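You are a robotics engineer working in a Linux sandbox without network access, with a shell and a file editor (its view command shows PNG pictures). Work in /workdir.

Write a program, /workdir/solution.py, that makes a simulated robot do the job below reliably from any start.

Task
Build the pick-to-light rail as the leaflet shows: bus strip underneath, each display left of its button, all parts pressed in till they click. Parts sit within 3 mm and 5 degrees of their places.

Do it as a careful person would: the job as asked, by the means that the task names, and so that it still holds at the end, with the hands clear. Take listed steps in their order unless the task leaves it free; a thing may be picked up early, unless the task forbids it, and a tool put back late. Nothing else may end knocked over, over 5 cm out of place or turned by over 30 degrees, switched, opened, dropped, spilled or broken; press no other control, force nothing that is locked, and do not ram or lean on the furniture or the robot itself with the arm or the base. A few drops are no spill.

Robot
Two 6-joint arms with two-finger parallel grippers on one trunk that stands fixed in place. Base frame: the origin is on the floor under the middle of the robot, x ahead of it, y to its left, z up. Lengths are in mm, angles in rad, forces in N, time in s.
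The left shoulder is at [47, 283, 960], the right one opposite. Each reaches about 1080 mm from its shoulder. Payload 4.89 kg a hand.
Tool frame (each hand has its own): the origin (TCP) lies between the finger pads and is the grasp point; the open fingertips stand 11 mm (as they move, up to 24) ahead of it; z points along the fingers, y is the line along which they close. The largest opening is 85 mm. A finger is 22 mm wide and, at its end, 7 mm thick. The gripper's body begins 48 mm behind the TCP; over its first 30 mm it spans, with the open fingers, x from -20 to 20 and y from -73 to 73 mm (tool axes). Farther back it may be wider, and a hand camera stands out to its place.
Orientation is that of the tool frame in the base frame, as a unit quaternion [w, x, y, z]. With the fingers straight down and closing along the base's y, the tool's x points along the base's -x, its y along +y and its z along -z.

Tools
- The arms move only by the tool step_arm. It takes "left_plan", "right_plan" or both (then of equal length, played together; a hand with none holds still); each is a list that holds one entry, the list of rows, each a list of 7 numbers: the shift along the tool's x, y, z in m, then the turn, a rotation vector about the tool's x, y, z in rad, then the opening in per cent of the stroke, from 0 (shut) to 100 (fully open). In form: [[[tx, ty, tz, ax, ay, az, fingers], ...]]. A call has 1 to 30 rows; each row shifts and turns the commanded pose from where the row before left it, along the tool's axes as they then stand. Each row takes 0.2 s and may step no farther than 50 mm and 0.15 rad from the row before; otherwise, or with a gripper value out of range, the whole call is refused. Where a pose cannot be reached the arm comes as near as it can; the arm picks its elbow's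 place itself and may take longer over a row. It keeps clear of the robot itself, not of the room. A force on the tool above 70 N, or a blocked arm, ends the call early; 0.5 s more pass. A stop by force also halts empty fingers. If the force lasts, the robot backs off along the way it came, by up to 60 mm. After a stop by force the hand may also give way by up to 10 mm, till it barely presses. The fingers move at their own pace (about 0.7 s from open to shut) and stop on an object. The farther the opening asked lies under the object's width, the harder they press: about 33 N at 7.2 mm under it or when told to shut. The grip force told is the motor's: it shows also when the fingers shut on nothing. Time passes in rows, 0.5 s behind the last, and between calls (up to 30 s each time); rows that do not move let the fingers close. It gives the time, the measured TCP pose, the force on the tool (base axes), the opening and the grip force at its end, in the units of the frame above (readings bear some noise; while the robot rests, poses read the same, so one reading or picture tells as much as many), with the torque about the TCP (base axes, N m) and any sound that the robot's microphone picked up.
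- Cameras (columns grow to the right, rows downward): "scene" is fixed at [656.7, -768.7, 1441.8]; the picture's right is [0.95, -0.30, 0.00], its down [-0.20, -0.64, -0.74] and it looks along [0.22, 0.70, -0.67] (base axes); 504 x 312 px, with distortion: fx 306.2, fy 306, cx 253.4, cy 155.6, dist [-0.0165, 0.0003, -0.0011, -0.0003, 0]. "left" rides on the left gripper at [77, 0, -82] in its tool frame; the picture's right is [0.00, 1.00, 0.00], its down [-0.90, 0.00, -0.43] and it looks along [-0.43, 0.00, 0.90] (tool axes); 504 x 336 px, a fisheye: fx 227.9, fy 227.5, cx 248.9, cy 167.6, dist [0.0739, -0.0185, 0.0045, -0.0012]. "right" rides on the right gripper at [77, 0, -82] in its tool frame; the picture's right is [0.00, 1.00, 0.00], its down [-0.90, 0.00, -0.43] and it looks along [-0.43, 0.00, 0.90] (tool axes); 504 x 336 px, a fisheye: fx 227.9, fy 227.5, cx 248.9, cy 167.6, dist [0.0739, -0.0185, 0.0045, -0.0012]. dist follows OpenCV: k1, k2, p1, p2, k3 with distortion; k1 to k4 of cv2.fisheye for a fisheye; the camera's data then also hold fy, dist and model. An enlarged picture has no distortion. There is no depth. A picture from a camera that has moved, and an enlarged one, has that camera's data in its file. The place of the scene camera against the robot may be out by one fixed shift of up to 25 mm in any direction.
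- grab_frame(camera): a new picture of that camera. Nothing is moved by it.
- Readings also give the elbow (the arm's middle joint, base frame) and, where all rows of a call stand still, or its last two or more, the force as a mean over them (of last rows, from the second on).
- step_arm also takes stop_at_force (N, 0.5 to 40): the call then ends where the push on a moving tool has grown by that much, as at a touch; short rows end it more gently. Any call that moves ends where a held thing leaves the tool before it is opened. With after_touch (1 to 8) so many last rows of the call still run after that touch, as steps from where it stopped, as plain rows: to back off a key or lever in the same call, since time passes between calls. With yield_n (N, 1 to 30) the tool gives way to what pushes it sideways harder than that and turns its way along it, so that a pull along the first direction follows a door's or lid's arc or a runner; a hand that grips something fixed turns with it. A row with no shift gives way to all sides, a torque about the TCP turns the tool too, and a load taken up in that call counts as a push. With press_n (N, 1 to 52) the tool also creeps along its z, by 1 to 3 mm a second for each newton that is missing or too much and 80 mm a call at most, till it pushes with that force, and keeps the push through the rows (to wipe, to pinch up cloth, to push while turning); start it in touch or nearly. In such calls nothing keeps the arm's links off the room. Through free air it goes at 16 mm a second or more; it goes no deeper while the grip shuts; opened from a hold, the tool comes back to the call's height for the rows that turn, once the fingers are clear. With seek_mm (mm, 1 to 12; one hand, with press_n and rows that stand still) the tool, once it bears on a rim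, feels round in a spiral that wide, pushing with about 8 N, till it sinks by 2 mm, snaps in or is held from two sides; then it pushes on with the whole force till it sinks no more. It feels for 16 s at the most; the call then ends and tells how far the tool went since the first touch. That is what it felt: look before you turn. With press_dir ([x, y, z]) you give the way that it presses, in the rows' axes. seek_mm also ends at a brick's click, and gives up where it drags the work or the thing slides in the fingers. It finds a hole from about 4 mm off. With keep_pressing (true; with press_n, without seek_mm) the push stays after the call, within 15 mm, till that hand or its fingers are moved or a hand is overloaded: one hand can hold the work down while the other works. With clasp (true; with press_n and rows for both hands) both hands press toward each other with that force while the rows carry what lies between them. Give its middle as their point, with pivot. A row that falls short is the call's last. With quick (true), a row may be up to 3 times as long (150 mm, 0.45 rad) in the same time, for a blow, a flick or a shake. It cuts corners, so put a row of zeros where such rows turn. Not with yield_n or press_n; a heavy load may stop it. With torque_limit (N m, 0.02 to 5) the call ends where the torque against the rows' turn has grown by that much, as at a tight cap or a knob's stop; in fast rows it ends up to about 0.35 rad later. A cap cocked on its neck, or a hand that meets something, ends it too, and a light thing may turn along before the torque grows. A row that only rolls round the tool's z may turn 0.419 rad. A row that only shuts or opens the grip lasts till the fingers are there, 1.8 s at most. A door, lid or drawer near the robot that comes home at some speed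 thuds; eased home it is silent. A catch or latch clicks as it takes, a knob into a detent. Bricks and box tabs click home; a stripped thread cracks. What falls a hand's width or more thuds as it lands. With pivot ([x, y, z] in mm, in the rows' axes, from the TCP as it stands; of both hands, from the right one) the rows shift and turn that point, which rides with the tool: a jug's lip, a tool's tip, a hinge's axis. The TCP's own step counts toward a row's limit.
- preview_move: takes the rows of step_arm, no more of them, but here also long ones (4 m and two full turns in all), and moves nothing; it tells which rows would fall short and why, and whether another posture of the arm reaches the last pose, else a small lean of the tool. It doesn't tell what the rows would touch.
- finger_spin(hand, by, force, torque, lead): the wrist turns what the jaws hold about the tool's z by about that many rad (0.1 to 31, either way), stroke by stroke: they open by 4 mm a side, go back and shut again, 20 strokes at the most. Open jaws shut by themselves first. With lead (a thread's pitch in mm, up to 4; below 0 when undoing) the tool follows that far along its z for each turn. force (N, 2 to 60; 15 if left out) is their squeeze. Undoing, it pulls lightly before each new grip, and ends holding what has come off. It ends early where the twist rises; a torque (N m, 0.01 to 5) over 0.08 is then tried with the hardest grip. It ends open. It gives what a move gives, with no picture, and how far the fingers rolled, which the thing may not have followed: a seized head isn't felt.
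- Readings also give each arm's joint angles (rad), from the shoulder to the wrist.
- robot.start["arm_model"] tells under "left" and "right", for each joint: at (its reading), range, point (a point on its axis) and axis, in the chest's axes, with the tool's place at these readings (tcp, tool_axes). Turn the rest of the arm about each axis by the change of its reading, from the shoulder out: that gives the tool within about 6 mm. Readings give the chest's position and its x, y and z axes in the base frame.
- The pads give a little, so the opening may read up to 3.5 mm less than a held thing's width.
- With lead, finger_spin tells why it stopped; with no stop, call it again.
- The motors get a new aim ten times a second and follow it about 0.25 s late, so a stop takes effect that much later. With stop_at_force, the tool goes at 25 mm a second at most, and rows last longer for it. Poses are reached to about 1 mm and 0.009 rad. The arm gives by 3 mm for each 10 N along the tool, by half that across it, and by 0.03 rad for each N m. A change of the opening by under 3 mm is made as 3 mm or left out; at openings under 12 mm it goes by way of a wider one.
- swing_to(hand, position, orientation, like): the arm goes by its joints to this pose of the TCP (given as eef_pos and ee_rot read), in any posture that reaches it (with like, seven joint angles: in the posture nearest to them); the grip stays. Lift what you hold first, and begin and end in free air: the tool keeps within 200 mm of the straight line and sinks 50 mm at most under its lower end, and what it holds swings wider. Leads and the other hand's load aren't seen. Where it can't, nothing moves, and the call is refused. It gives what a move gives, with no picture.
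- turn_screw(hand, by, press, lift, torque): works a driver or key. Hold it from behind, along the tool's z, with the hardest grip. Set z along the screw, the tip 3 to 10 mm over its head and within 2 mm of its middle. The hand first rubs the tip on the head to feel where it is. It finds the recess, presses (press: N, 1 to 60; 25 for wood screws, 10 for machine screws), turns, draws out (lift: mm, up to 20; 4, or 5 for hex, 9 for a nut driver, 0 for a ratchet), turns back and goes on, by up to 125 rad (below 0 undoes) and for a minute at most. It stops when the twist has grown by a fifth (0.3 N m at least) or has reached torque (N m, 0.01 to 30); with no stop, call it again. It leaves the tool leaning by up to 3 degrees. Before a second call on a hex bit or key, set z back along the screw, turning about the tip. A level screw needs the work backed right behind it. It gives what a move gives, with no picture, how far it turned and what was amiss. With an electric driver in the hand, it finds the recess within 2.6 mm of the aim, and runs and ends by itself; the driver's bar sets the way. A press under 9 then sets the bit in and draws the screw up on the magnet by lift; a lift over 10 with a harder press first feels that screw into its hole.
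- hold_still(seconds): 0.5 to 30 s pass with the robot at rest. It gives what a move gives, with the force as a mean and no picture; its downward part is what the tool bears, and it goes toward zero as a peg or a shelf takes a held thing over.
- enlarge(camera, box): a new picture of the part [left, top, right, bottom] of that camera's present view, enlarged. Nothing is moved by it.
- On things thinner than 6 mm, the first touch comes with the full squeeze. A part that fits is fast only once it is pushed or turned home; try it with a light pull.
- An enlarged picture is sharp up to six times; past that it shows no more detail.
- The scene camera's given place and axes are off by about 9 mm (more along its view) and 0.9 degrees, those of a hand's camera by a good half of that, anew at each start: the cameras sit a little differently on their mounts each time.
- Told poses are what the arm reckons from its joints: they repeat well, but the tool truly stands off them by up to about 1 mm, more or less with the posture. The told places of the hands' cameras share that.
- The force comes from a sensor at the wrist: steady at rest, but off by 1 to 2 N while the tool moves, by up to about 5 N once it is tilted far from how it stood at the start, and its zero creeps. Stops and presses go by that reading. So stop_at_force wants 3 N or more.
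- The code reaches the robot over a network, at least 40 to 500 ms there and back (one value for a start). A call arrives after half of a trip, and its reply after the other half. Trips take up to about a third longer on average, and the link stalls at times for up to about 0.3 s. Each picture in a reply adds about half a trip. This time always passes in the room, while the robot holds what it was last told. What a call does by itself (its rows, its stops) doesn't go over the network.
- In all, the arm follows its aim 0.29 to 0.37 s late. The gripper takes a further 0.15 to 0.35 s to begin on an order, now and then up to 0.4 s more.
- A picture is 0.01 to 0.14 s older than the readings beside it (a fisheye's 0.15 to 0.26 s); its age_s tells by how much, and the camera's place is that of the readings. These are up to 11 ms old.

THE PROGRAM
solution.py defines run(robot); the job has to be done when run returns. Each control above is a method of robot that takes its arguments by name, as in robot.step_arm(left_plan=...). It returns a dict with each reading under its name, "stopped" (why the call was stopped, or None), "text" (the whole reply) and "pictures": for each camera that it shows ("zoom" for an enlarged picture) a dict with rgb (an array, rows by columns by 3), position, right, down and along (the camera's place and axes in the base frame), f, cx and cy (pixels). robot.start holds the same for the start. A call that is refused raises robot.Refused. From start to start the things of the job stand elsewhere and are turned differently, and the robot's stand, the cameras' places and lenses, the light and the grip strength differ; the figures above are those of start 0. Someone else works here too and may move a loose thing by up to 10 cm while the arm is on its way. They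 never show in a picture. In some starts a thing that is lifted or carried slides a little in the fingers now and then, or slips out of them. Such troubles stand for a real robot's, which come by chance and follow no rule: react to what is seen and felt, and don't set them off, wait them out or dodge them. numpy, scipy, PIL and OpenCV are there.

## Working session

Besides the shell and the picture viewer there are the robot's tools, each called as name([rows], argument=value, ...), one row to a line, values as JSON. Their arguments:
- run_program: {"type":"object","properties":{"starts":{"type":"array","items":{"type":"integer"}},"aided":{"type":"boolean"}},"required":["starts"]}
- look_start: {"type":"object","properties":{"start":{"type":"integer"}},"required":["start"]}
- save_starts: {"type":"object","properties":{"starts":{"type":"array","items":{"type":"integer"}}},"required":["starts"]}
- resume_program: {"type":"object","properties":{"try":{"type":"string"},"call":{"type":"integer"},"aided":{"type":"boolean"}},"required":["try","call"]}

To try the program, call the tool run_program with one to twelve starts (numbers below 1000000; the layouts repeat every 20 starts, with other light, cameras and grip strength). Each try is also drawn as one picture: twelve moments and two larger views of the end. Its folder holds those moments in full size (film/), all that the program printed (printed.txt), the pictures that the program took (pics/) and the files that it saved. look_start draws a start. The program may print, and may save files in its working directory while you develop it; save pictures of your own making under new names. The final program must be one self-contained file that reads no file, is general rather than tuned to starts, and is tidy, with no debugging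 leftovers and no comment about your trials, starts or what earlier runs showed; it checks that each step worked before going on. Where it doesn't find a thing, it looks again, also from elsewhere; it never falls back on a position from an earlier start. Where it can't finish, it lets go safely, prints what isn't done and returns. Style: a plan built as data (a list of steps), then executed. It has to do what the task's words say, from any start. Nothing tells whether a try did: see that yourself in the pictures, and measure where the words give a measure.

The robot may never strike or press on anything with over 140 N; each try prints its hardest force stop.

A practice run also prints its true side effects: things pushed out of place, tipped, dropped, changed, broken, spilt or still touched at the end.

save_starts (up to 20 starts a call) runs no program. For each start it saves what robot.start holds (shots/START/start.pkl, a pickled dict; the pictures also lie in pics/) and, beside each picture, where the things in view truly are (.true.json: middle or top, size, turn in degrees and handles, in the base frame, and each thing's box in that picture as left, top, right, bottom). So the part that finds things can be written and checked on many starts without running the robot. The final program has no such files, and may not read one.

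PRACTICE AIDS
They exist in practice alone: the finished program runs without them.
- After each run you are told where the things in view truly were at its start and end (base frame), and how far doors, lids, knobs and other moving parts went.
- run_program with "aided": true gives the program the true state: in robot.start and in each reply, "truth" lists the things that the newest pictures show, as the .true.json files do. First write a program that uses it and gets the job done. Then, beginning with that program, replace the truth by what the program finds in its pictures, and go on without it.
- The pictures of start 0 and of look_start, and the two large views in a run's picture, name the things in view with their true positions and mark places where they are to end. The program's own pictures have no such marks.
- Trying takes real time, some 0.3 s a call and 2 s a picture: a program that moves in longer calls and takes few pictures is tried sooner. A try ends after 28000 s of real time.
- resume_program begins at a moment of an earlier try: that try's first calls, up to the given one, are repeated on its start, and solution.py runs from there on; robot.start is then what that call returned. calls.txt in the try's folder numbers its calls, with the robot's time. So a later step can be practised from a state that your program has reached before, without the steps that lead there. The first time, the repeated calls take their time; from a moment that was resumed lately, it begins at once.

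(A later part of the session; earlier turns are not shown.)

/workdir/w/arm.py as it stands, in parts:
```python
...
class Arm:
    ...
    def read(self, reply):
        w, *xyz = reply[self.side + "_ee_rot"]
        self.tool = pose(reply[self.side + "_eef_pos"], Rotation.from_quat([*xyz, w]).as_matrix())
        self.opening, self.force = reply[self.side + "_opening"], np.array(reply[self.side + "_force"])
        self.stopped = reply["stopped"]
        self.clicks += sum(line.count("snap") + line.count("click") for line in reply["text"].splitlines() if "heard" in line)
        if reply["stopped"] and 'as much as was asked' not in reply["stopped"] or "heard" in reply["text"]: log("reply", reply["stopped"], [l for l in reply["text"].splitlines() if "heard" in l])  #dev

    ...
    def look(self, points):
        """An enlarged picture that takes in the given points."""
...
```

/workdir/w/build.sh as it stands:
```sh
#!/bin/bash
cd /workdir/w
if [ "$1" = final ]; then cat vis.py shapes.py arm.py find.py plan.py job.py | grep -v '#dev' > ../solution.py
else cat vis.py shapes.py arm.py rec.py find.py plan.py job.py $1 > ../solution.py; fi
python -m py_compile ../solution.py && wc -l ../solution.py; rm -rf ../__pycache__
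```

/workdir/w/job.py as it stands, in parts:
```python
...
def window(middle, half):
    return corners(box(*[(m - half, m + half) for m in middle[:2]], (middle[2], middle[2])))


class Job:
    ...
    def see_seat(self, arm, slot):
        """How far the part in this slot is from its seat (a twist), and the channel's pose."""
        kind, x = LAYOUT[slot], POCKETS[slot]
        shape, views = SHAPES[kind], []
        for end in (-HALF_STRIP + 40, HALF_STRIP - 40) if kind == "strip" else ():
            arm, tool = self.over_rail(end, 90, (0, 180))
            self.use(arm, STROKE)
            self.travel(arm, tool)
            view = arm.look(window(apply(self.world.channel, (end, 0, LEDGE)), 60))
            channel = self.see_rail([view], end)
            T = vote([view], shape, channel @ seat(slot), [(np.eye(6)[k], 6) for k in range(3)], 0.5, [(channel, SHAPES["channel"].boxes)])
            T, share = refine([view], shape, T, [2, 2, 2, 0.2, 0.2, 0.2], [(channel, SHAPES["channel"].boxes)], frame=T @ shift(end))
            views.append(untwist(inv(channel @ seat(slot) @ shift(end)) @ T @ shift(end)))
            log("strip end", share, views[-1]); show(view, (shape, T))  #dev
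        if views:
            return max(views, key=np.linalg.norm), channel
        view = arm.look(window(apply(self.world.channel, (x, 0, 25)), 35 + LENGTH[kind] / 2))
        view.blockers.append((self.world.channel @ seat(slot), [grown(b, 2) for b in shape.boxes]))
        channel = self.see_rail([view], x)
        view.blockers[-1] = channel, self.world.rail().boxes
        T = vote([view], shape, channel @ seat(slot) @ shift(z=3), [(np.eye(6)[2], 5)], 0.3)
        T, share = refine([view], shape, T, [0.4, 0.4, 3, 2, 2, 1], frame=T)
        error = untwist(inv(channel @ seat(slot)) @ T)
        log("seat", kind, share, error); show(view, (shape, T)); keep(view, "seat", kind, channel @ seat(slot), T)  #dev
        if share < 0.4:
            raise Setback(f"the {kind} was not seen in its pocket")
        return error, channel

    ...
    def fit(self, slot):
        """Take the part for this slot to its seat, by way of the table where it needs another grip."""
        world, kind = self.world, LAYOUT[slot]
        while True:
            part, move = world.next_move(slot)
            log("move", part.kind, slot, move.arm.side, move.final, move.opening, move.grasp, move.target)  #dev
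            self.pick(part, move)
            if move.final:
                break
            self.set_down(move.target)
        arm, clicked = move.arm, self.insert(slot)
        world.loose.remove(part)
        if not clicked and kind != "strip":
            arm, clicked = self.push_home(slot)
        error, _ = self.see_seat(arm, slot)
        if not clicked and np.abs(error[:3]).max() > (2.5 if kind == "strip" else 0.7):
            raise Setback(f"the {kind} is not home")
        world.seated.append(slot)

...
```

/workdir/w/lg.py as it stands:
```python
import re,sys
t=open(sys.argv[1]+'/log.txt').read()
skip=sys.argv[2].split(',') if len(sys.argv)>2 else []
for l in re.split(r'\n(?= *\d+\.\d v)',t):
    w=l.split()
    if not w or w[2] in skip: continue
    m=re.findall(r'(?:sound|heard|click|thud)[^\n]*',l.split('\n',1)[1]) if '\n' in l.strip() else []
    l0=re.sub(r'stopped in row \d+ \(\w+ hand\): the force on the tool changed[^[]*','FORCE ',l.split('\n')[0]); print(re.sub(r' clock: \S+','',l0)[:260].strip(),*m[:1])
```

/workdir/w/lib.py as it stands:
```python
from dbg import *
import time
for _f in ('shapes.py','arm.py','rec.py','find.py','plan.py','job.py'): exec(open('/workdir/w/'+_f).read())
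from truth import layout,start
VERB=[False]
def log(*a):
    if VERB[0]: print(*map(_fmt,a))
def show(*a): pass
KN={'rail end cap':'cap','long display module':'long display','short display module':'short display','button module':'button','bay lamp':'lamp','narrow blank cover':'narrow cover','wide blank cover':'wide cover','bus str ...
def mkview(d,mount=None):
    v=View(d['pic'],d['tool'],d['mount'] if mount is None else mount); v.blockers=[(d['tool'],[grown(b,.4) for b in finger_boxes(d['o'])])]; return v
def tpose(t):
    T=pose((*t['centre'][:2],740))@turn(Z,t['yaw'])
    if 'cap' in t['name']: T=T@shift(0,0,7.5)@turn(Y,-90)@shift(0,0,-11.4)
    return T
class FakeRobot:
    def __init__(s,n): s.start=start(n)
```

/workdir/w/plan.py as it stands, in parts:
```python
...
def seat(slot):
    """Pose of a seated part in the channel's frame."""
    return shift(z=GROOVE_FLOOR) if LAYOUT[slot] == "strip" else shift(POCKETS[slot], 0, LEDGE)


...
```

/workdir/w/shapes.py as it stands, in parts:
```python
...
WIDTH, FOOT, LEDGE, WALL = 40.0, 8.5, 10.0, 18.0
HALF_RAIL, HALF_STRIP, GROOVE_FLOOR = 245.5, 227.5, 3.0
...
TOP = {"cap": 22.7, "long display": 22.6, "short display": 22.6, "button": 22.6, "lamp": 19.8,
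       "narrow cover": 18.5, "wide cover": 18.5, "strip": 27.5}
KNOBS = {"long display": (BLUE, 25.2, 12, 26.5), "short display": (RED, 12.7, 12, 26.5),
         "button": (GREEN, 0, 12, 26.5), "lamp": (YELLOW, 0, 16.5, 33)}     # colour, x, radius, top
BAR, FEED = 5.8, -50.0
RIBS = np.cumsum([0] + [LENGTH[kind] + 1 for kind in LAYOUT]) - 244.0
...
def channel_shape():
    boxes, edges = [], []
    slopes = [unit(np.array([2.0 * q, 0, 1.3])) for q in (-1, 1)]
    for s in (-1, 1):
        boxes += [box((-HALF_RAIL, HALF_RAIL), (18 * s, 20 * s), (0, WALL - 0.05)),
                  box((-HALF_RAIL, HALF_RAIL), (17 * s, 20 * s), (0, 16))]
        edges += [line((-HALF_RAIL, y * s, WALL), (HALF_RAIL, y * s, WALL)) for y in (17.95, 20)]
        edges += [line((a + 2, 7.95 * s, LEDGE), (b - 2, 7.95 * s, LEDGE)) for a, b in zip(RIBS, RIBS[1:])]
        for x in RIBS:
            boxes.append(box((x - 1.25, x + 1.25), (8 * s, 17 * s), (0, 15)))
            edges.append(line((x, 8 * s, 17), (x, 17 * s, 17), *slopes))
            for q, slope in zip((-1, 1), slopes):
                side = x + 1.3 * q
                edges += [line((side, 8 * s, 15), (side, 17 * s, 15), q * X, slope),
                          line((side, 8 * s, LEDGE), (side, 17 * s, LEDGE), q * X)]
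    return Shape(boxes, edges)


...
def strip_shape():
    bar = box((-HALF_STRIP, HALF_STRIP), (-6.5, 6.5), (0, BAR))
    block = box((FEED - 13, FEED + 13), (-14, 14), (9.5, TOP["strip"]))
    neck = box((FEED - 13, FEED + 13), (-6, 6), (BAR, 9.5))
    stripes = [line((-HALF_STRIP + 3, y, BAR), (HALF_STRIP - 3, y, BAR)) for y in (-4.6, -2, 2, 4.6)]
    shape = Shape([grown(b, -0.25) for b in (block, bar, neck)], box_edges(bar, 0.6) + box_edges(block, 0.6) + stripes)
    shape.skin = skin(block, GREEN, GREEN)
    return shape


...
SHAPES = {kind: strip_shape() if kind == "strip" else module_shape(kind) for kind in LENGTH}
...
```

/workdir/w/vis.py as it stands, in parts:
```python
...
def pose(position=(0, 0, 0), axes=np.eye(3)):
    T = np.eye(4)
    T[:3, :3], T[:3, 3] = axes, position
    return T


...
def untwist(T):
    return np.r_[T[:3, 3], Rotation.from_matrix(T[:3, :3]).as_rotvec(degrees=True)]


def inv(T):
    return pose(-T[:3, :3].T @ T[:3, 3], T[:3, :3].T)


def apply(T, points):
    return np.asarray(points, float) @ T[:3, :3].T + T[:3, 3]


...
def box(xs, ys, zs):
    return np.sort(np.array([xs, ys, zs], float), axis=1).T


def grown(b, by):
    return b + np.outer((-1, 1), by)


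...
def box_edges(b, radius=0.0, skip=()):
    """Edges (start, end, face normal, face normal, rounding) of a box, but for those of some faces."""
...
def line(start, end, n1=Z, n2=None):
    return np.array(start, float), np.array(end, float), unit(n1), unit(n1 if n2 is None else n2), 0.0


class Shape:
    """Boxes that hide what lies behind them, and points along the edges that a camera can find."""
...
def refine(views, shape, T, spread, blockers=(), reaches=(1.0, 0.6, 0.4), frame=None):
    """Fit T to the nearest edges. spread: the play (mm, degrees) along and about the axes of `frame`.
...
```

View /workdir/w/a.png

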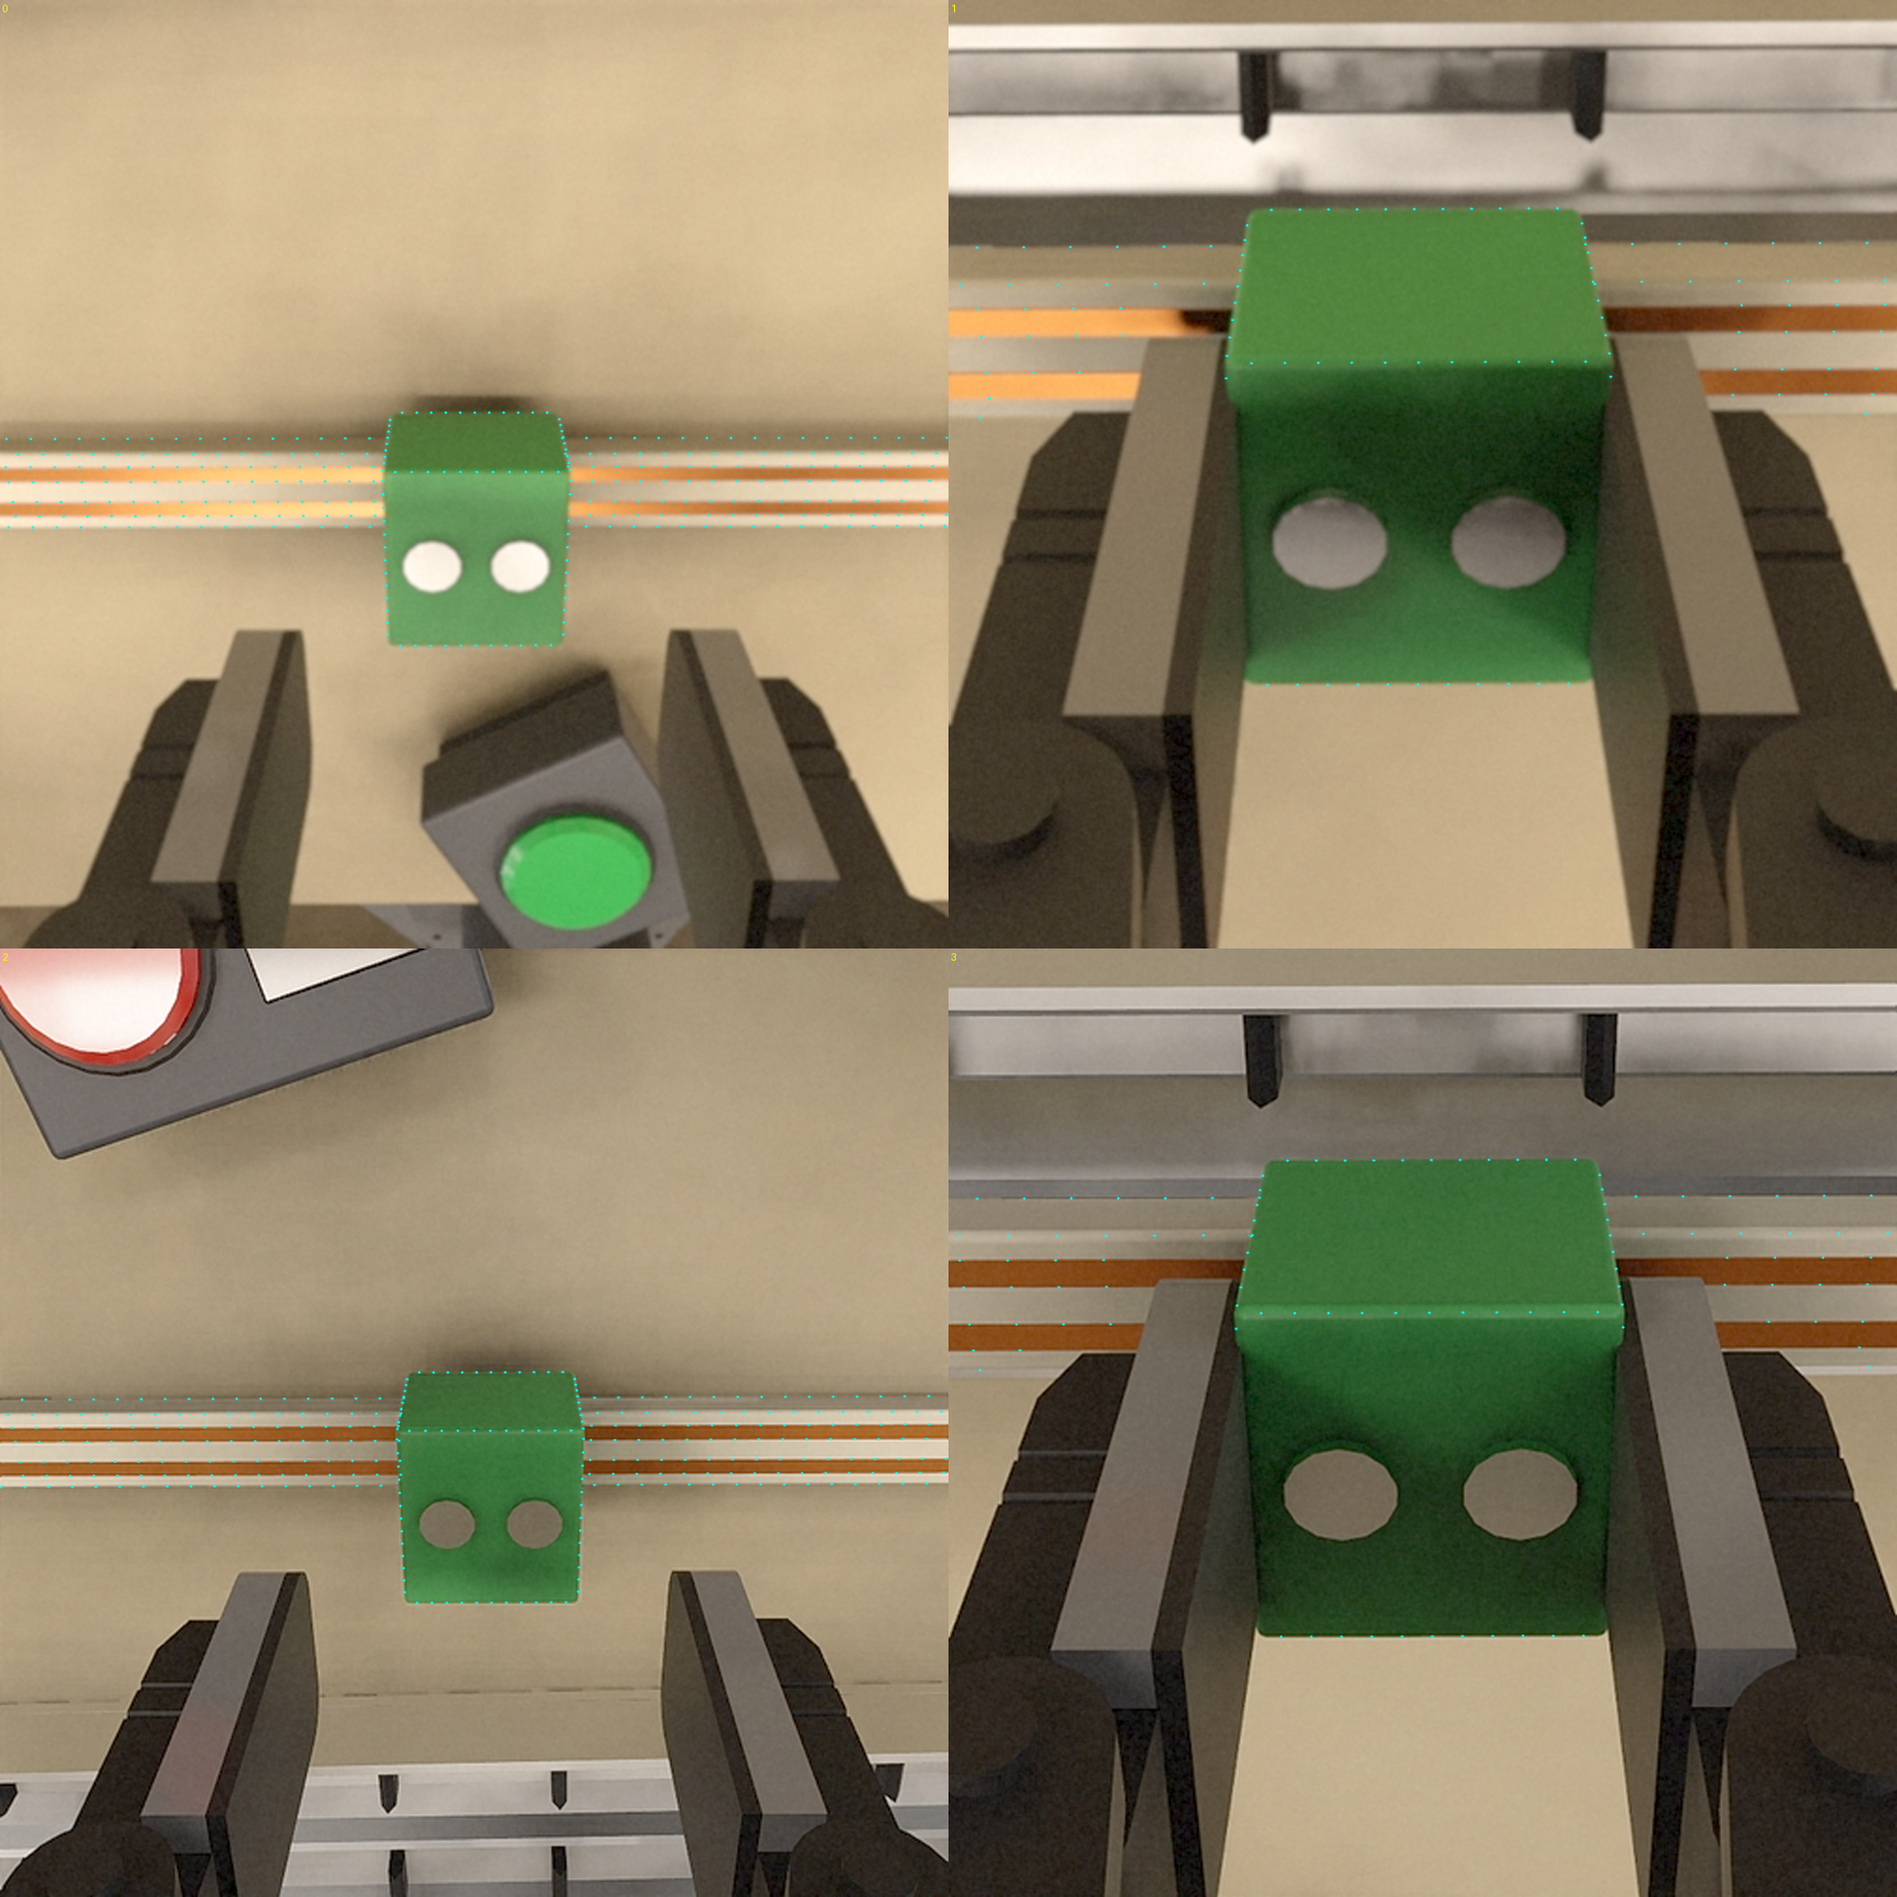

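```bash
cd /workdir/w && python - <<'E'
import re
s=open('shapes.py').read()
s=s.replace('"strip": 27.5}','"strip": 27.8}').replace('BAR, FEED = 5.8, -50.0','BAR, FEED = 6.15, -50.0')
s=s.replace('''    block = box((FEED - 13, FEED + 13), (-14, 14), (9.5, TOP["strip"]))
    neck = box((FEED - 13, FEED + 13), (-6, 6), (BAR, 9.5))
    stripes = [line((-HALF_STRIP + 3, y, BAR), (HALF_STRIP - 3, y, BAR)) for y in (-4.6, -2, 2, 4.6)]
    shape = Shape([grown(b, -0.25) for b in (block, bar, neck)], box_edges(bar, 0.6) + box_edges(block, 0.6) + stripes)
''','''    block = box((FEED - 12.5, FEED + 12.5), (-14, 14), (7.3, TOP["strip"]))
    tracks = [line((-HALF_STRIP + 3, y, BAR), (HALF_STRIP - 3, y, BAR)) for y in (-4.25, -1.75, 1.75, 4.25)]
    shape = Shape([grown(block, -0.25), grown(bar, -0.25)], box_edges(bar, 0.8) + box_edges(block, 0.85) + tracks)
''')
s=s.replace('''                  box((-HALF_RAIL, HALF_RAIL), (17 * s, 20 * s), (0, 16))]''','''                  box((-HALF_RAIL, HALF_RAIL), (17 * s, 20 * s), (0, 16)),
                  box((-HALF_RAIL, HALF_RAIL), (7.5 * s, 20 * s), (0, LEDGE - 0.5))]''')
open('shapes.py','w').write(s)
s=open('job.py').read()
a=s.index('        shape, views = SHAPES[kind], []'); b=s.index('        view = arm.look(window(apply(self.world.channel, (x, 0, 25))')
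s=s[:a]+'        shape = SHAPES[kind]\n'+s[b:]
s=s.replace('T, share = refine([view], shape, T, [0.4, 0.4, 3, 2, 2, 1], frame=T)\n        error = untwist(inv(channel @ seat(slot)) @ T)',
 'middle = pose(shape.boxes[0].mean(0))\n        T, share = refine([view], shape, T, [0.4, 0.4, 3, 2, 2, 1], frame=T @ middle)\n        error = untwist(inv(channel @ seat(slot) @ middle) @ T @ middle)')
s=s.replace('(2.5 if kind == "strip" else 0.7)','(1.5 if kind == "strip" else 0.7)')
open('job.py','w').write(s)
E
./build.sh
```

```text
1253 ../solution.py
```

run_program(starts=[0,2,7,11], aided=true)

```text
start 0: the program ran to its end; ended at 928 s after 448 calls; force stops 0; side effects: none; picture: runs/017_start0/film.png
truly, at the start (base frame, mm): light rail channel middle [843.0, -38.0, 749.0], turned -84.0 degrees; bus strip middle [734.0, 32.0, 754.0], turned -90.0 degrees; rail end cap middle [691.0, -260.0, 748.0], turned 138.0 degrees; long display module middle [966.0, -358.0, 751.0], turned -132.0 degrees; narrow blank cover middle [871.0, 467.0, 749.0], turned -136.0 degrees; short display module middle [702.0, 324.0, 751.0], turned -158.0 degrees; wide blank cover middle [963.0, -219.0, 749.0], turned -3.0 degrees; button module middle [1038.0, -46.0, 751.0], turned -144.0 degrees; narrow blank cover middle [948.0, 76.0, 749.0], turned -71.0 degrees; short display module middle [785.0, -431.0, 751.0], turned -56.0 degrees; wide blank cover middle [835.0, 272.0, 749.0], turned -31.0 degrees; button module middle [674.0, 65.0, 751.0], turned 119.0 degrees; bay lamp middle [914.0, 327.0, 757.0], turned 162.0 degrees; rail end cap middle [954.0, 257.0, 748.0], turned 86.0 degrees
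truly, at the end (base frame, mm): light rail channel middle [836.0, -38.0, 749.0], turned -84.0 degrees; bus strip middle [835.0, -37.0, 757.0], turned -84.0 degrees; rail end cap middle [861.0, -273.0, 762.0], turned -84.0 degrees; long display module middle [816.0, 147.0, 762.0], turned -84.0 degrees; narrow blank cover middle [840.0, -82.0, 760.0], turned -85.0 degrees; short display module middle [826.0, 56.0, 762.0], turned -84.0 degrees; wide blank cover middle [833.0, -18.0, 760.0], turned 96.0 degrees; button module middle [837.0, -53.0, 762.0], turned -83.0 degrees; narrow blank cover middle [821.0, 95.0, 760.0], turned -83.0 degrees; short display module middle [844.0, -121.0, 761.0], turned -84.0 degrees; wide blank cover middle [849.0, -166.0, 760.0], turned -84.0 degrees; button module middle [853.0, -200.0, 762.0], turned 96.0 degrees; bay lamp middle [857.0, -242.0, 767.0], turned -84.0 degrees; rail end cap middle [810.0, 197.0, 762.0], turned 96.0 degrees
fit the short display in place 9 from the arrow: the short display is no longer where it was
fit the cap in place 1 from the arrow: the arm was stopped on its way: stopped in row 5 (left hand): the held thing left the tool; the commanded pose is now the measured one
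fit the cap in place 1 from the arrow: the arm was stopped on its way: stopped in row 6 (left hand): the held thing left the tool; the commanded pose is now the measured one
fit the cap in place 13 from the arrow: the cap is no longer where it was
fit the narrow cover in place 3 from the arrow: the narrow cover is no longer where it was
The rail is built.

start 2: the program ran to its end; ended at 625 s after 332 calls; force stops 0; side effects: none; picture: runs/017_start2/film.png
truly, at the start (base frame, mm): light rail channel middle [812.0, 6.0, 749.0], turned -91.0 degrees; bus strip middle [648.0, 25.0, 754.0], turned 95.0 degrees; rail end cap middle [946.0, 111.0, 748.0], turned -72.0 degrees; long display module middle [675.0, -317.0, 751.0], turned -77.0 degrees; narrow blank cover middle [735.0, 181.0, 749.0], turned 173.0 degrees; short display module middle [667.0, 386.0, 751.0], turned 22.0 degrees; wide blank cover middle [882.0, -120.0, 749.0], turned 57.0 degrees; button module middle [936.0, -225.0, 751.0], turned -172.0 degrees; narrow blank cover middle [889.0, 122.0, 749.0], turned -30.0 degrees; short display module middle [727.0, -60.0, 751.0], turned -6.0 degrees; wide blank cover middle [914.0, 294.0, 749.0], turned -3.0 degrees; button module middle [928.0, 214.0, 751.0], turned -20.0 degrees; bay lamp middle [750.0, 349.0, 757.0], turned -33.0 degrees; rail end cap middle [961.0, -101.0, 748.0], turned 159.0 degrees
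truly, at the end (base frame, mm): light rail channel middle [808.0, 7.0, 749.0], turned -91.0 degrees; bus strip middle [808.0, 6.0, 757.0], turned -91.0 degrees; rail end cap middle [813.0, 243.0, 762.0], turned -92.0 degrees; long display module middle [812.0, 193.0, 762.0], turned -91.0 degrees; narrow blank cover middle [807.0, -38.0, 760.0], turned 89.0 degrees; short display module middle [806.0, -78.0, 762.0], turned -92.0 degrees; wide blank cover middle [808.0, 26.0, 760.0], turned 89.0 degrees; button module middle [807.0, -8.0, 762.0], turned -92.0 degrees; narrow blank cover middle [811.0, 140.0, 760.0], turned -91.0 degrees; short display module middle [810.0, 101.0, 762.0], turned -91.0 degrees; wide blank cover middle [805.0, -122.0, 760.0], turned 89.0 degrees; button module middle [804.0, -156.0, 761.0], turned -91.0 degrees; bay lamp middle [803.0, -198.0, 767.0], turned -91.0 degrees; rail end cap middle [803.0, -229.0, 762.0], turned 88.0 degrees
fit the button in place 7 from the arrow: the button is no longer where it was
fit the cap in place 1 from the arrow: the arm was stopped on its way: stopped in row 8 (left hand): the held thing left the tool; the commanded pose is now the measured one
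The rail is built.

start 7: the program ran to its end; ended at 739 s after 401 calls; force stops 0; side effects: none; picture: runs/017_start7/film.png
truly, at the start (base frame, mm): light rail channel middle [822.0, 266.0, 749.0], turned -85.0 degrees; bus strip middle [615.0, 120.0, 754.0], turned 93.0 degrees; rail end cap middle [723.0, -8.0, 748.0], turned 115.0 degrees; long display module middle [748.0, -339.0, 751.0], turned 143.0 degrees; narrow blank cover middle [952.0, 28.0, 749.0], turned -6.0 degrees; short display module middle [708.0, 366.0, 751.0], turned 40.0 degrees; wide blank cover middle [630.0, -159.0, 749.0], turned 52.0 degrees; button module middle [867.0, -228.0, 751.0], turned -70.0 degrees; narrow blank cover middle [967.0, 108.0, 749.0], turned 79.0 degrees; short display module middle [705.0, -131.0, 751.0], turned 73.0 degrees; wide blank cover middle [896.0, 448.0, 749.0], turned 176.0 degrees; button module middle [717.0, 57.0, 751.0], turned -110.0 degrees; bay lamp middle [932.0, 304.0, 757.0], turned -165.0 degrees; rail end cap middle [738.0, 526.0, 748.0], turned 169.0 degrees
truly, at the end (base frame, mm): light rail channel middle [817.0, 267.0, 749.0], turned -86.0 degrees; bus strip middle [817.0, 267.0, 757.0], turned -85.0 degrees; rail end cap middle [798.0, 502.0, 762.0], turned 95.0 degrees; long display module middle [802.0, 453.0, 762.0], turned -86.0 degrees; narrow blank cover middle [952.0, 28.0, 749.0], turned -6.0 degrees; short display module middle [809.0, 361.0, 761.0], turned -85.0 degrees; wide blank cover middle [827.0, 139.0, 760.0], turned 94.0 degrees; button module middle [830.0, 105.0, 761.0], turned -86.0 degrees; narrow blank cover middle [806.0, 400.0, 760.0], turned 94.0 degrees; short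 display module middle [823.0, 183.0, 761.0], turned -85.0 degrees; wide blank cover middle [815.0, 286.0, 760.0], turned 94.0 degrees; button module middle [818.0, 252.0, 761.0], turned -85.0 degrees; bay lamp middle [833.0, 63.0, 767.0], turned -85.0 degrees; rail end cap middle [835.0, 32.0, 762.0], turned -86.0 degrees
fit the lamp in place 12 from the arrow: the lamp is no longer where it was
fit the cap in place 1 from the arrow: the cap is no longer where it was
fit the narrow cover in place 8 from the arrow: the narrow cover is no longer where it was
fit the narrow cover in place 8 from the arrow: the narrow cover is no longer where it was
fit the narrow cover in place 8 from the arrow: the narrow cover is no longer where it was
fit the narrow cover in place 8 from the arrow: the narrow cover is no longer where it was
fit the narrow cover in place 8 from the arrow: the narrow cover is no longer where it was
Not done: fit the narrow cover in place 8 from the arrow

start 11: the program ran to its end; ended at 578 s after 301 calls; force stops 0; side effects: none; picture: runs/017_start11/film.png
truly, at the start (base frame, mm): light rail channel middle [832.0, 22.0, 749.0], turned -91.0 degrees; bus strip middle [758.0, 28.0, 754.0], turned -93.0 degrees; rail end cap middle [920.0, 156.0, 748.0], turned 46.0 degrees; long display module middle [867.0, -352.0, 751.0], turned -44.0 degrees; narrow blank cover middle [981.0, 53.0, 749.0], turned -102.0 degrees; short display module middle [683.0, 49.0, 751.0], turned -75.0 degrees; wide blank cover middle [948.0, -440.0, 749.0], turned 34.0 degrees; button module middle [1026.0, -211.0, 751.0], turned 171.0 degrees; narrow blank cover middle [923.0, -145.0, 749.0], turned 97.0 degrees; short display module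 middle [751.0, -390.0, 751.0], turned 0.0 degrees; wide blank cover middle [963.0, -30.0, 749.0], turned -169.0 degrees; button module middle [941.0, 246.0, 751.0], turned -10.0 degrees; bay lamp middle [714.0, 340.0, 757.0], turned -178.0 degrees; rail end cap middle [1010.0, 186.0, 748.0], turned 1.0 degrees
truly, at the end (base frame, mm): light rail channel middle [827.0, 20.0, 749.0], turned -91.0 degrees; bus strip middle [827.0, 20.0, 757.0], turned -91.0 degrees; rail end cap middle [831.0, 256.0, 762.0], turned 89.0 degrees; long display module middle [830.0, 206.0, 761.0], turned -91.0 degrees; narrow blank cover middle [829.0, 153.0, 760.0], turned -91.0 degrees; short display module middle [829.0, 114.0, 761.0], turned -91.0 degrees; wide blank cover middle [826.0, -109.0, 760.0], turned 89.0 degrees; button module middle [825.0, -143.0, 761.0], turned 89.0 degrees; narrow blank cover middle [827.0, -25.0, 760.0], turned 90.0 degrees; short display module middle [826.0, -64.0, 762.0], turned -91.0 degrees; wide blank cover middle [828.0, 39.0, 760.0], turned -91.0 degrees; button module middle [827.0, 5.0, 761.0], turned -91.0 degrees; bay lamp middle [824.0, -185.0, 767.0], turned -91.0 degrees; rail end cap middle [824.0, -216.0, 762.0], turned 90.0 degrees
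The rail is built.
```

```bash
cd /workdir; python w/lg.py runs/017_start0 found,travel,reply,pressing | cut -c1-170
```

```text
30.2 v013 channel <843.0 -36.8 740.0|-84.3 0.0 0.0> 0.91
30.2 v013 strip <733.5 32.0 740.0|-90.1 -0.0 -0.0> 0.86
30.2 v013 move strip 4 left True 39 <733.6 82.0 778.8|179.9 0.0 0.0> <843.0 -36.8 743.0|-84.3 0.0 0.0>
57.0 v014 pick strip left 0.93 0.89 [-0.13 -0.13 -0.08 0.05 0.02 -0.02]
62.6 v014 gripped 0.20 [0.10 0.70 0.50] [-0.06 -0.11 0.81 -0.25 0.18 -0.24]
64.7 v015 in hand strip 0.89 0.89 [0.11 0.01 -0.08 0.01 0.06 0.01]
64.7 v016 rail 0.86 [0.93 -0.19 -0.30 -0.11 0.02 0.03]
69.7 v016 touch True [-0.44 -0.34 2.11 -0.02 -0.11 -0.12]
73.8 v016 press 10 0 [1.60 -0.40 1.60] [-0.33 -0.50 1.92 0.21 -0.01 -0.23]
77.2 v017 rail 0.98 [-0.25 0.07 -0.22 -0.08 0.00 -0.09]
77.2 v017 seat strip 0.88 [-0.29 -0.20 0.62 -0.21 -0.03 0.07]
77.2 v017 move long display 1 right True 54 <962.4 -361.5 774.6|-132.3 20.0 -0.0> <824.7 147.6 750.0|-84.4 0.0 0.0>
89.2 v018 pick long display right 1.00 0.94 [1.06 0.41 -0.01 0.02 -0.06 0.15]
95.1 v018 gripped 0.00 [-0.60 0.00 0.60] [0.02 -0.25 0.24 -0.09 -0.09 -0.06]
99.4 v019 in hand long display 0.98 0.98 [-0.18 -0.03 0.17 0.03 -0.20 -0.17]
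99.4 v020 rail 0.94 [0.28 0.21 -0.05 -0.00 -0.00 0.04]
104.1 v020 touch True [0.20 -0.53 5.42 0.03 -0.22 -0.17]
108.2 v020 press 25 1 [1.80 -0.30 2.90] [-0.22 -0.80 -0.53 -0.09 0.28 -0.07]
111.6 v021 rail 0.92 [0.20 -0.85 -0.10 0.01 -0.00 0.14]
111.6 v021 seat long display 0.94 [0.02 -0.04 -0.51 -0.04 0.27 -0.17]
111.6 v021 move short display 3 left True 54 <701.3 324.2 773.1|-158.1 0.0 0.0> <833.4 55.6 750.0|-84.2 0.0 0.0>
122.8 v022 pick short display left 0.97 0.89 [0.54 0.75 -0.63 -0.01 0.17 0.08]
129.0 v022 gripped 0.00 [0.60 0.50 0.20] [-0.69 -0.24 0.24 -0.06 0.06 -0.14]
133.3 v023 in hand short display 0.73 0.83 [0.24 0.03 0.14 0.27 -0.91 0.04]
133.3 v024 rail 0.84 [-0.11 -0.26 -0.42 0.01 -0.01 -0.12]
138.3 v024 touch True [0.04 0.02 5.46 0.03 -0.17 0.15]
142.4 v024 press 25 1 [2.30 -1.30 2.90] [0.01 -0.84 -0.63 0.12 0.07 0.23]
146.0 v025 rail 0.91 [-0.48 -0.95 -0.32 0.02 -0.03 0.18]
146.0 v025 seat short display 0.87 [0.21 -0.01 -0.23 0.06 -0.15 0.04]
146.0 v025 move short display 8 right True 54 <785.6 -430.1 773.1|123.6 0.0 0.0> <850.3 -121.0 750.0|-84.1 0.0 0.0>
155.4 v026 pick short display right 0.04 -1.58 [0.70 -2.04 0.02 -0.00 -0.00 1.59]
155.4 v026 SETBACK fit the short display in place 9 from the arrow the short display is no longer where it was
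181.6 v038 channel <841.5 -36.4 740.0|-84.1 0.0 -0.0> 0.80
181.6 v038 move short display 8 right True 54 <705.4 -399.3 773.1|-60.0 0.0 0.0> <850.1 -120.0 750.0|-84.1 0.0 -0.0>
205.6 v039 pick short display right 0.93 0.91 [1.19 -0.24 -0.41 0.01 -0.02 0.09]
211.5 v039 gripped 0.00 [0.30 0.20 0.80] [0.37 -0.11 -0.13 -0.46 -0.11 -0.18]
214.6 v040 in hand short display 0.86 0.86 [-0.12 -0.01 0.08 -0.03 -0.04 -0.03]
214.6 v041 rail 0.83 [1.49 0.10 -0.57 -0.05 -0.06 0.08]
219.2 v041 touch True [0.23 -0.00 5.69 0.01 -0.13 -0.19]
223.4 v041 press 25 1 [2.20 1.50 2.40] [0.18 -0.50 -0.02 -0.15 0.04 -0.19]
226.7 v042 rail 0.83 [0.21 -0.31 -0.00 -0.09 -0.06 -0.10]
226.7 v042 seat short display 0.98 [-0.05 0.01 -0.53 0.03 -0.28 -0.11]
226.7 v042 move lamp 11 left False 54 <912.9 328.0 773.1|161.8 0.0 0.0> <704.0 -54.0 740.0|-153.2 -0.0 0.0>
237.2 v043 pick lamp left 0.85 0.52 [-0.22 0.46 -0.82 0.00 0.12 0.12]
243.8 v043 gripped 0.00 [-0.80 0.50 -0.30] [-0.21 -0.06 -0.35 0.06 0.22 -0.12]
256.0 v044 in hand lamp 0.29 0.88 [-0.28 0.03 5.00 0.01 -1.14 -0.13]
260.1 v044 set down True [-0.22 -0.43 -0.91 -0.33 0.03 -0.09]
263.5 v044 move lamp 11 right True 54 <704.0 -54.0 773.1|26.8 0.0 0.0> <862.4 -242.1 750.0|-84.1 0.0 0.0>
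273.6 v045 pick lamp right 0.88 0.63 [-1.90 -0.61 -0.75 -0.01 0.03 0.08]
279.9 v045 gripped 0.00 [0.50 -0.40 0.30] [-0.23 0.24 -0.58 0.15 -0.05 0.07]
283.4 v046 in hand lamp 0.75 0.80 [-0.13 0.00 -0.09 -0.17 -0.31 0.08]
283.4 v047 rail 0.86 [-0.91 -0.04 -0.18 -0.02 0.02 0.07]
288.7 v047 touch True [-0.59 -0.02 0.43 -0.08 -0.02 0.07]
292.9 v047 press 25 1 [2.40 1.50 2.00] [-0.64 -1.07 -0.97 -0.15 0.07 -0.09]
296.2 v048 rail 0.90 [-0.14 -1.23 -0.01 -0.04 0.04 -0.12]
296.2 v048 seat lamp 0.99 [-0.31 -0.01 -0.54 -0.03 -0.12 0.01]
296.2 v048 move button 6 right False 54 <1029.3 -51.0 773.8|-143.5 38.0 0.0> <704.0 -54.0 740.0|36.5 0.0 0.0>
308.5 v049 pick button right 1.00 0.89 [-0.52 -1.28 -0.01 -0.00 -0.00 -0.04]
314.4 v049 gripped 0.00 [-0.80 0.70 0.90] [-0.02 0.16 0.35 0.01 -0.17 -0.16]
317.9 v050 in hand button 0.60 0.90 [-0.91 -0.07 2.03 0.03 5.63 -0.05]
322.6 v050 set down True [0.34 0.09 -0.65 0.06 -0.46 0.01]
326.0 v050 move button 6 right True 54 <704.0 -54.0 773.1|36.5 0.0 0.0> <841.8 -52.1 750.0|95.8 0.0 0.0>
332.6 v051 pick button right 0.88 0.93 [1.75 0.12 -0.48 0.01 -0.05 0.12]
338.3 v051 gripped 0.00 [0.30 -0.60 0.90] [0.12 -0.31 -0.01 -0.14 0.12 -0.01]
341.6 v052 in hand button 0.82 0.87 [0.12 0.03 0.14 0.05 -1.37 -0.02]
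341.6 v053 rail 0.87 [-0.14 0.56 -0.26 0.06 0.15 -0.04]
346.4 v053 touch True [0.35 0.12 5.35 0.02 0.03 -0.17]
350.5 v053 press 25 1 [2.90 1.40 1.60] [0.33 0.35 -0.66 -0.01 -0.62 0.24]
353.9 v054 rail 0.90 [-0.08 -0.32 -0.10 0.03 0.06 0.02]
353.9 v054 seat button 0.87 [-0.09 -0.04 -0.45 0.13 -0.27 0.18]
353.9 v054 move button 10 right True 54 <673.1 66.0 773.1|119.2 0.0 0.0> <856.9 -199.1 750.0|95.8 0.0 0.0>
356.6 v055 pick button right 0.91 0.90 [0.50 -0.11 -0.37 -0.01 0.08 0.07]
363.1 v055 gripped 0.00 [0.40 -0.40 0.50] [0.08 -0.33 -0.20 0.05 0.02 0.16]
366.8 v056 in hand button 0.84 0.88 [0.48 0.03 0.21 -0.10 -1.82 -0.12]
366.8 v057 rail 0.85 [0.37 -0.70 -0.46 0.02 0.12 -0.02]
371.7 v057 touch True [0.63 -0.09 5.29 -0.15 -0.01 0.10]
375.9 v057 press 25 1 [2.60 -0.70 2.40] [0.68 -0.29 -0.41 -0.01 -0.34 0.02]
379.2 v058 rail 0.78 [-0.33 0.13 -0.07 -0.05 0.15 0.01]
379.2 v058 seat button 1.00 [-0.10 0.02 -0.48 0.13 -0.31 -0.07]
379.2 v058 move cap 0 left False 54 <953.7 252.7 765.3|85.9 0.0 0.0> <704.8 -43.2 747.5|85.9 -90.0 0.0>
388.3 v059 pick cap left 0.93 0.91 [-0.87 -0.13 -0.74 -0.17 -0.01 0.00]
394.1 v059 gripped 0.00 [-0.10 1.10 0.20] [0.09 -0.24 -0.50 0.15 -0.16 -0.13]
396.0 v059 SETBACK fit the cap in place 1 from the arrow the arm was stopped on its way: stopped in row 5 (left hand): the held thing left the tool; the commanded pose is
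427.2 v071 channel <840.4 -37.1 740.0|-84.3 0.0 0.0> 0.77
427.2 v071 move cap 0 left False 54 <952.1 220.0 765.3|-108.3 0.0 0.0> <700.6 -64.3 747.5|-108.3 -90.0 0.0>
447.2 v072 pick cap left 0.95 0.91 [-0.44 0.52 -1.48 0.39 0.02 0.00]
453.7 v072 gripped 0.00 [-0.20 0.10 0.30] [0.59 0.03 0.34 0.07 -0.11 0.12]
457.7 v073 in hand cap 0.95 0.95 [0.26 0.04 0.21 0.04 -0.01 -0.03]
461.4 v073 set down True [-0.90 0.84 0.18 -0.06 0.19 -0.10]
464.5 v073 move cap 0 left False 54 <708.7 -39.7 766.0|-108.3 -38.0 0.0> <704.0 -54.0 740.0|-108.3 -0.0 0.0>
467.0 v074 pick cap left 0.82 0.79 [-0.78 0.63 -0.29 -0.35 -0.06 0.00]
473.2 v074 gripped 0.00 [-0.60 0.90 0.30] [0.29 -0.01 -0.10 0.22 -0.11 -0.08]
477.9 v075 in hand cap 0.55 0.89 [-4.16 -0.20 6.54 -0.02 8.14 -0.03]
483.0 v075 set down False [0.41 -0.07 -2.90 0.19 0.07 0.20]
486.3 v075 move cap 0 left True 54 <705.4 -49.7 773.1|71.7 0.0 0.0> <816.8 197.7 750.0|-84.3 0.0 0.0>
495.7 v076 pick cap left 0.58 0.68 [5.20 -0.95 -0.54 -0.01 -0.00 1.28]
502.0 v076 gripped 0.00 [-0.60 -0.30 0.20] [-0.10 0.12 -0.17 -0.15 0.02 -0.07]
504.0 v076 SETBACK fit the cap in place 1 from the arrow the arm was stopped on its way: stopped in row 6 (left hand): the held thing left the tool; the commanded pose is
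535.1 v088 channel <840.4 -37.0 740.0|-84.3 0.0 0.0> 0.82
535.1 v088 move cap 0 left True 54 <723.7 -8.6 773.1|76.2 0.0 0.0> <816.7 197.9 750.0|95.7 -0.0 -0.0>
555.0 v089 pick cap left 0.84 0.86 [0.29 -0.01 -1.03 -0.00 0.04 0.50]
561.8 v089 gripped 0.00 [0.30 0.20 0.20] [-0.08 -0.12 1.24 -0.16 -0.02 -0.04]
564.8 v090 in hand cap 0.83 0.83 [-0.41 0.02 0.15 -0.24 0.16 -0.02]
564.8 v091 rail 0.94 [0.24 0.55 -0.71 -0.02 0.00 -0.18]
570.0 v091 touch True [-0.12 0.20 0.81 -0.04 -0.07 0.09]
574.2 v091 press 25 1 [2.20 -1.60 1.60] [0.16 1.53 -0.33 0.16 0.73 0.25]
577.6 v092 rail 1.00 [-0.00 -1.83 -0.67 0.00 0.01 0.12]
577.6 v092 seat cap 1.00 [-0.07 -0.12 -0.27 0.22 -1.10 0.08]
577.6 v092 move cap 12 right False 54 <702.5 -268.5 766.0|138.3 -38.0 0.0> <704.0 -54.0 740.0|138.3 0.0 0.0>
587.4 v093 pick cap right 0.83 0.75 [-0.58 1.01 -1.20 0.54 -0.08 0.00]
593.9 v093 gripped 0.00 [1.30 -3.30 -0.40] [-0.29 0.44 0.48 -0.11 -0.04 -0.01]
598.6 v094 in hand cap 0.54 0.84 [-4.35 0.06 7.91 -0.13 9.21 0.08]
603.7 v094 set down False [-0.08 -0.00 -3.09 0.03 -0.07 -0.01]
607.1 v094 move cap 12 right True 54 <707.4 -57.0 773.1|-41.7 0.0 0.0> <862.2 -272.2 750.0|95.7 0.0 0.0>
613.8 v095 pick cap right 0.22 -1.59 [5.10 2.24 0.02 0.00 -0.00 0.37]
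613.8 v095 SETBACK fit the cap in place 13 from the arrow the cap is no longer where it was
642.5 v107 channel <839.6 -37.0 740.0|-84.1 0.0 -0.0> 0.77
642.5 v107 move cap 12 left False 54 <672.8 -27.3 766.0|-41.1 -38.0 0.0> <704.0 -54.0 740.0|48.9 0.0 0.0>
660.9 v108 pick cap left 0.94 0.81 [-0.83 -0.80 -1.96 -0.16 -0.09 0.01]
667.5 v108 gripped 0.00 [-1.00 0.50 1.50] [-0.27 -0.06 0.27 -0.00 0.03 -0.08]
673.2 v109 in hand cap 0.54 0.92 [-0.28 0.04 2.70 0.01 18.11 -0.01]
679.6 v109 set down False [0.66 -0.09 -2.68 -0.13 0.07 -0.28]
683.0 v109 move cap 12 right True 54 <701.0 -57.4 773.1|-131.1 0.0 0.0> <864.0 -271.8 750.0|95.9 -0.0 0.0>
692.4 v110 pick cap right 0.86 0.89 [6.27 -0.07 -0.75 -0.01 -0.07 0.01]
698.7 v110 gripped 0.00 [0.40 -0.50 0.10] [-0.66 -0.20 0.52 -0.19 0.10 -0.17]
702.2 v111 in hand cap 0.93 0.93 [-0.15 0.05 0.21 0.11 0.22 0.08]
702.2 v112 rail 0.86 [2.05 -0.78 -0.90 -0.00 0.03 0.02]
707.2 v112 touch True [-0.07 -0.17 1.30 0.23 0.15 0.13]
711.6 v112 press 25 1 [2.50 -1.50 2.30] [0.07 0.86 0.03 0.30 -0.10 -0.03]
714.7 v113 rail 1.00 [0.00 -0.83 -0.57 0.00 -0.01 -0.05]
714.7 v113 seat cap 1.00 [-0.10 -0.04 -0.34 -0.18 1.26 0.13]
714.7 v113 move wide cover 5 right True 54 <959.7 -217.4 774.2|-3.3 -10.0 -0.0> <836.3 -19.8 750.0|95.9 0.0 0.0>
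719.0 v114 pick wide cover right 0.78 0.93 [0.84 -1.49 -0.22 0.00 0.01 -0.18]
725.2 v114 gripped 0.00 [0.20 0.80 0.60] [0.03 -0.01 -0.06 -0.07 -0.34 0.12]
730.3 v115 in hand wide cover 0.83 0.84 [0.63 -0.23 -1.59 -0.08 1.28 -0.01]
730.3 v116 rail 0.85 [-2.16 0.85 -0.36 0.05 0.21 -0.06]
735.3 v116 touch True [-1.06 0.07 5.26 -0.15 0.06 0.06]
739.5 v116 press 25 1 [2.50 -0.40 1.90] [-1.59 1.03 1.27 0.00 -0.11 0.08]
742.9 v117 rail 0.82 [0.34 -1.27 -0.19 0.07 0.20 0.02]
742.9 v117 seat wide cover 1.00 [-0.19 0.02 -0.21 -0.19 0.70 0.12]
742.9 v117 move wide cover 9 left True 54 <827.2 275.9 774.4|149.5 30.0 0.0> <850.8 -165.3 750.0|95.9 0.0 0.0>
753.6 v118 pick wide cover left 1.00 1.00 [-0.03 -0.32 -0.67 -0.00 -0.00 -0.75]
759.4 v118 gripped 0.00 [-1.30 0.70 0.90] [0.16 -0.19 -0.30 0.06 -0.04 0.02]
763.5 v119 in hand wide cover 0.86 0.86 [0.49 0.00 -0.72 0.04 -0.06 0.00]
763.5 v120 rail 0.84 [1.72 -0.42 -0.55 -0.02 -0.02 -0.10]
768.4 v120 touch True [0.06 -0.33 6.46 0.01 -0.02 -0.13]
772.6 v120 press 25 1 [1.20 -0.40 3.30] [0.23 -0.13 0.68 0.30 0.73 -0.12]
776.0 v121 rail 0.77 [-0.94 0.12 -0.93 -0.01 -0.02 0.02]
776.0 v121 seat wide cover 0.93 [0.49 -0.01 -0.53 -0.24 -0.54 -0.01]
776.0 v121 move narrow cover 2 left False 54 <946.2 76.3 766.8|108.1 20.0 0.0> <701.2 -45.3 750.0|108.1 -90.0 0.0>
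779.5 v122 pick narrow cover left 0.48 0.94 [0.02 -0.46 -1.58 0.85 0.02 0.00]
779.5 v122 SETBACK fit the narrow cover in place 3 from the arrow the narrow cover is no longer where it was
811.6 v134 channel <838.0 -37.8 740.0|-84.1 0.0 0.0> 0.85
811.6 v134 move narrow cover 2 left True 54 <945.0 81.8 774.6|108.3 20.0 -0.0> <824.4 95.0 750.0|95.9 -0.0 -0.0>
829.2 v135 pick narrow cover left 0.84 0.98 [-0.86 -0.49 0.09 -0.01 0.00 0.74]
835.7 v135 gripped 0.00 [-0.40 -0.60 1.10] [0.37 -0.02 -0.71 -0.10 -0.11 -0.08]
838.2 v136 in hand narrow cover 0.86 0.86 [0.37 0.09 -0.46 -0.09 -0.30 0.10]
838.2 v137 rail 0.94 [0.68 0.11 -0.62 0.05 -0.01 -0.08]
842.8 v137 touch True [-0.42 -0.10 5.57 0.01 -0.31 -0.11]
847.0 v137 press 25 0 [2.90 -0.70 3.10] [-0.89 0.68 4.15 -0.14 0.45 0.25]
851.2 v137 press 40 0 [3.00 -0.90 2.50] [-0.56 3.09 -0.77 1.98 0.92 0.46]
858.7 v138 rail 0.45 [-2.17 -1.98 -0.45 -0.25 0.01 0.37]
858.7 v138 seat narrow cover 0.63 [-0.09 0.06 0.51 1.06 -0.35 -0.02]
865.3 v138 push touch 2.33
869.5 v138 pushed 1 1.33
873.2 v139 rail 0.58 [1.28 -0.90 0.44 0.02 0.00 0.04]
873.2 v139 seat narrow cover 0.85 [-0.11 -0.28 0.63 -0.47 -0.28 0.21]
873.2 v139 move narrow cover 7 left True 54 <872.6 469.2 774.2|43.9 10.0 -0.0> <840.8 -82.0 750.0|96.2 0.0 0.0>
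876.8 v140 pick narrow cover left 0.81 0.96 [0.60 -0.14 -0.26 0.00 -0.09 0.48]
883.1 v140 gripped 0.00 [-0.20 -0.60 -0.70] [-0.04 -0.05 0.91 -0.06 -0.02 -0.03]
887.8 v141 in hand narrow cover 0.74 0.91 [0.67 0.06 -0.89 -0.17 -1.54 0.21]
887.8 v142 rail 0.89 [0.45 -0.38 -0.48 0.01 0.01 -0.00]
891.9 v142 touch True [0.48 0.77 15.11 0.20 0.02 -0.34]
896.3 v142 press 25 0 [2.50 -3.30 3.20] [-0.01 0.09 6.83 -0.35 0.29 -0.29]
909.0 v143 rail 0.66 [-0.83 0.74 -0.52 -0.33 0.02 -0.03]
909.0 v143 seat narrow cover 0.79 [0.00 -0.13 1.04 0.97 0.29 0.19]
915.6 v143 push touch 2.20
919.8 v143 pushed 1 1.20
923.5 v144 rail 0.59 [-0.34 -0.58 0.37 -0.06 -0.01 -0.09]
923.5 v144 seat narrow cover 0.75 [-0.02 0.04 -0.09 0.33 -0.19 0.09]
```

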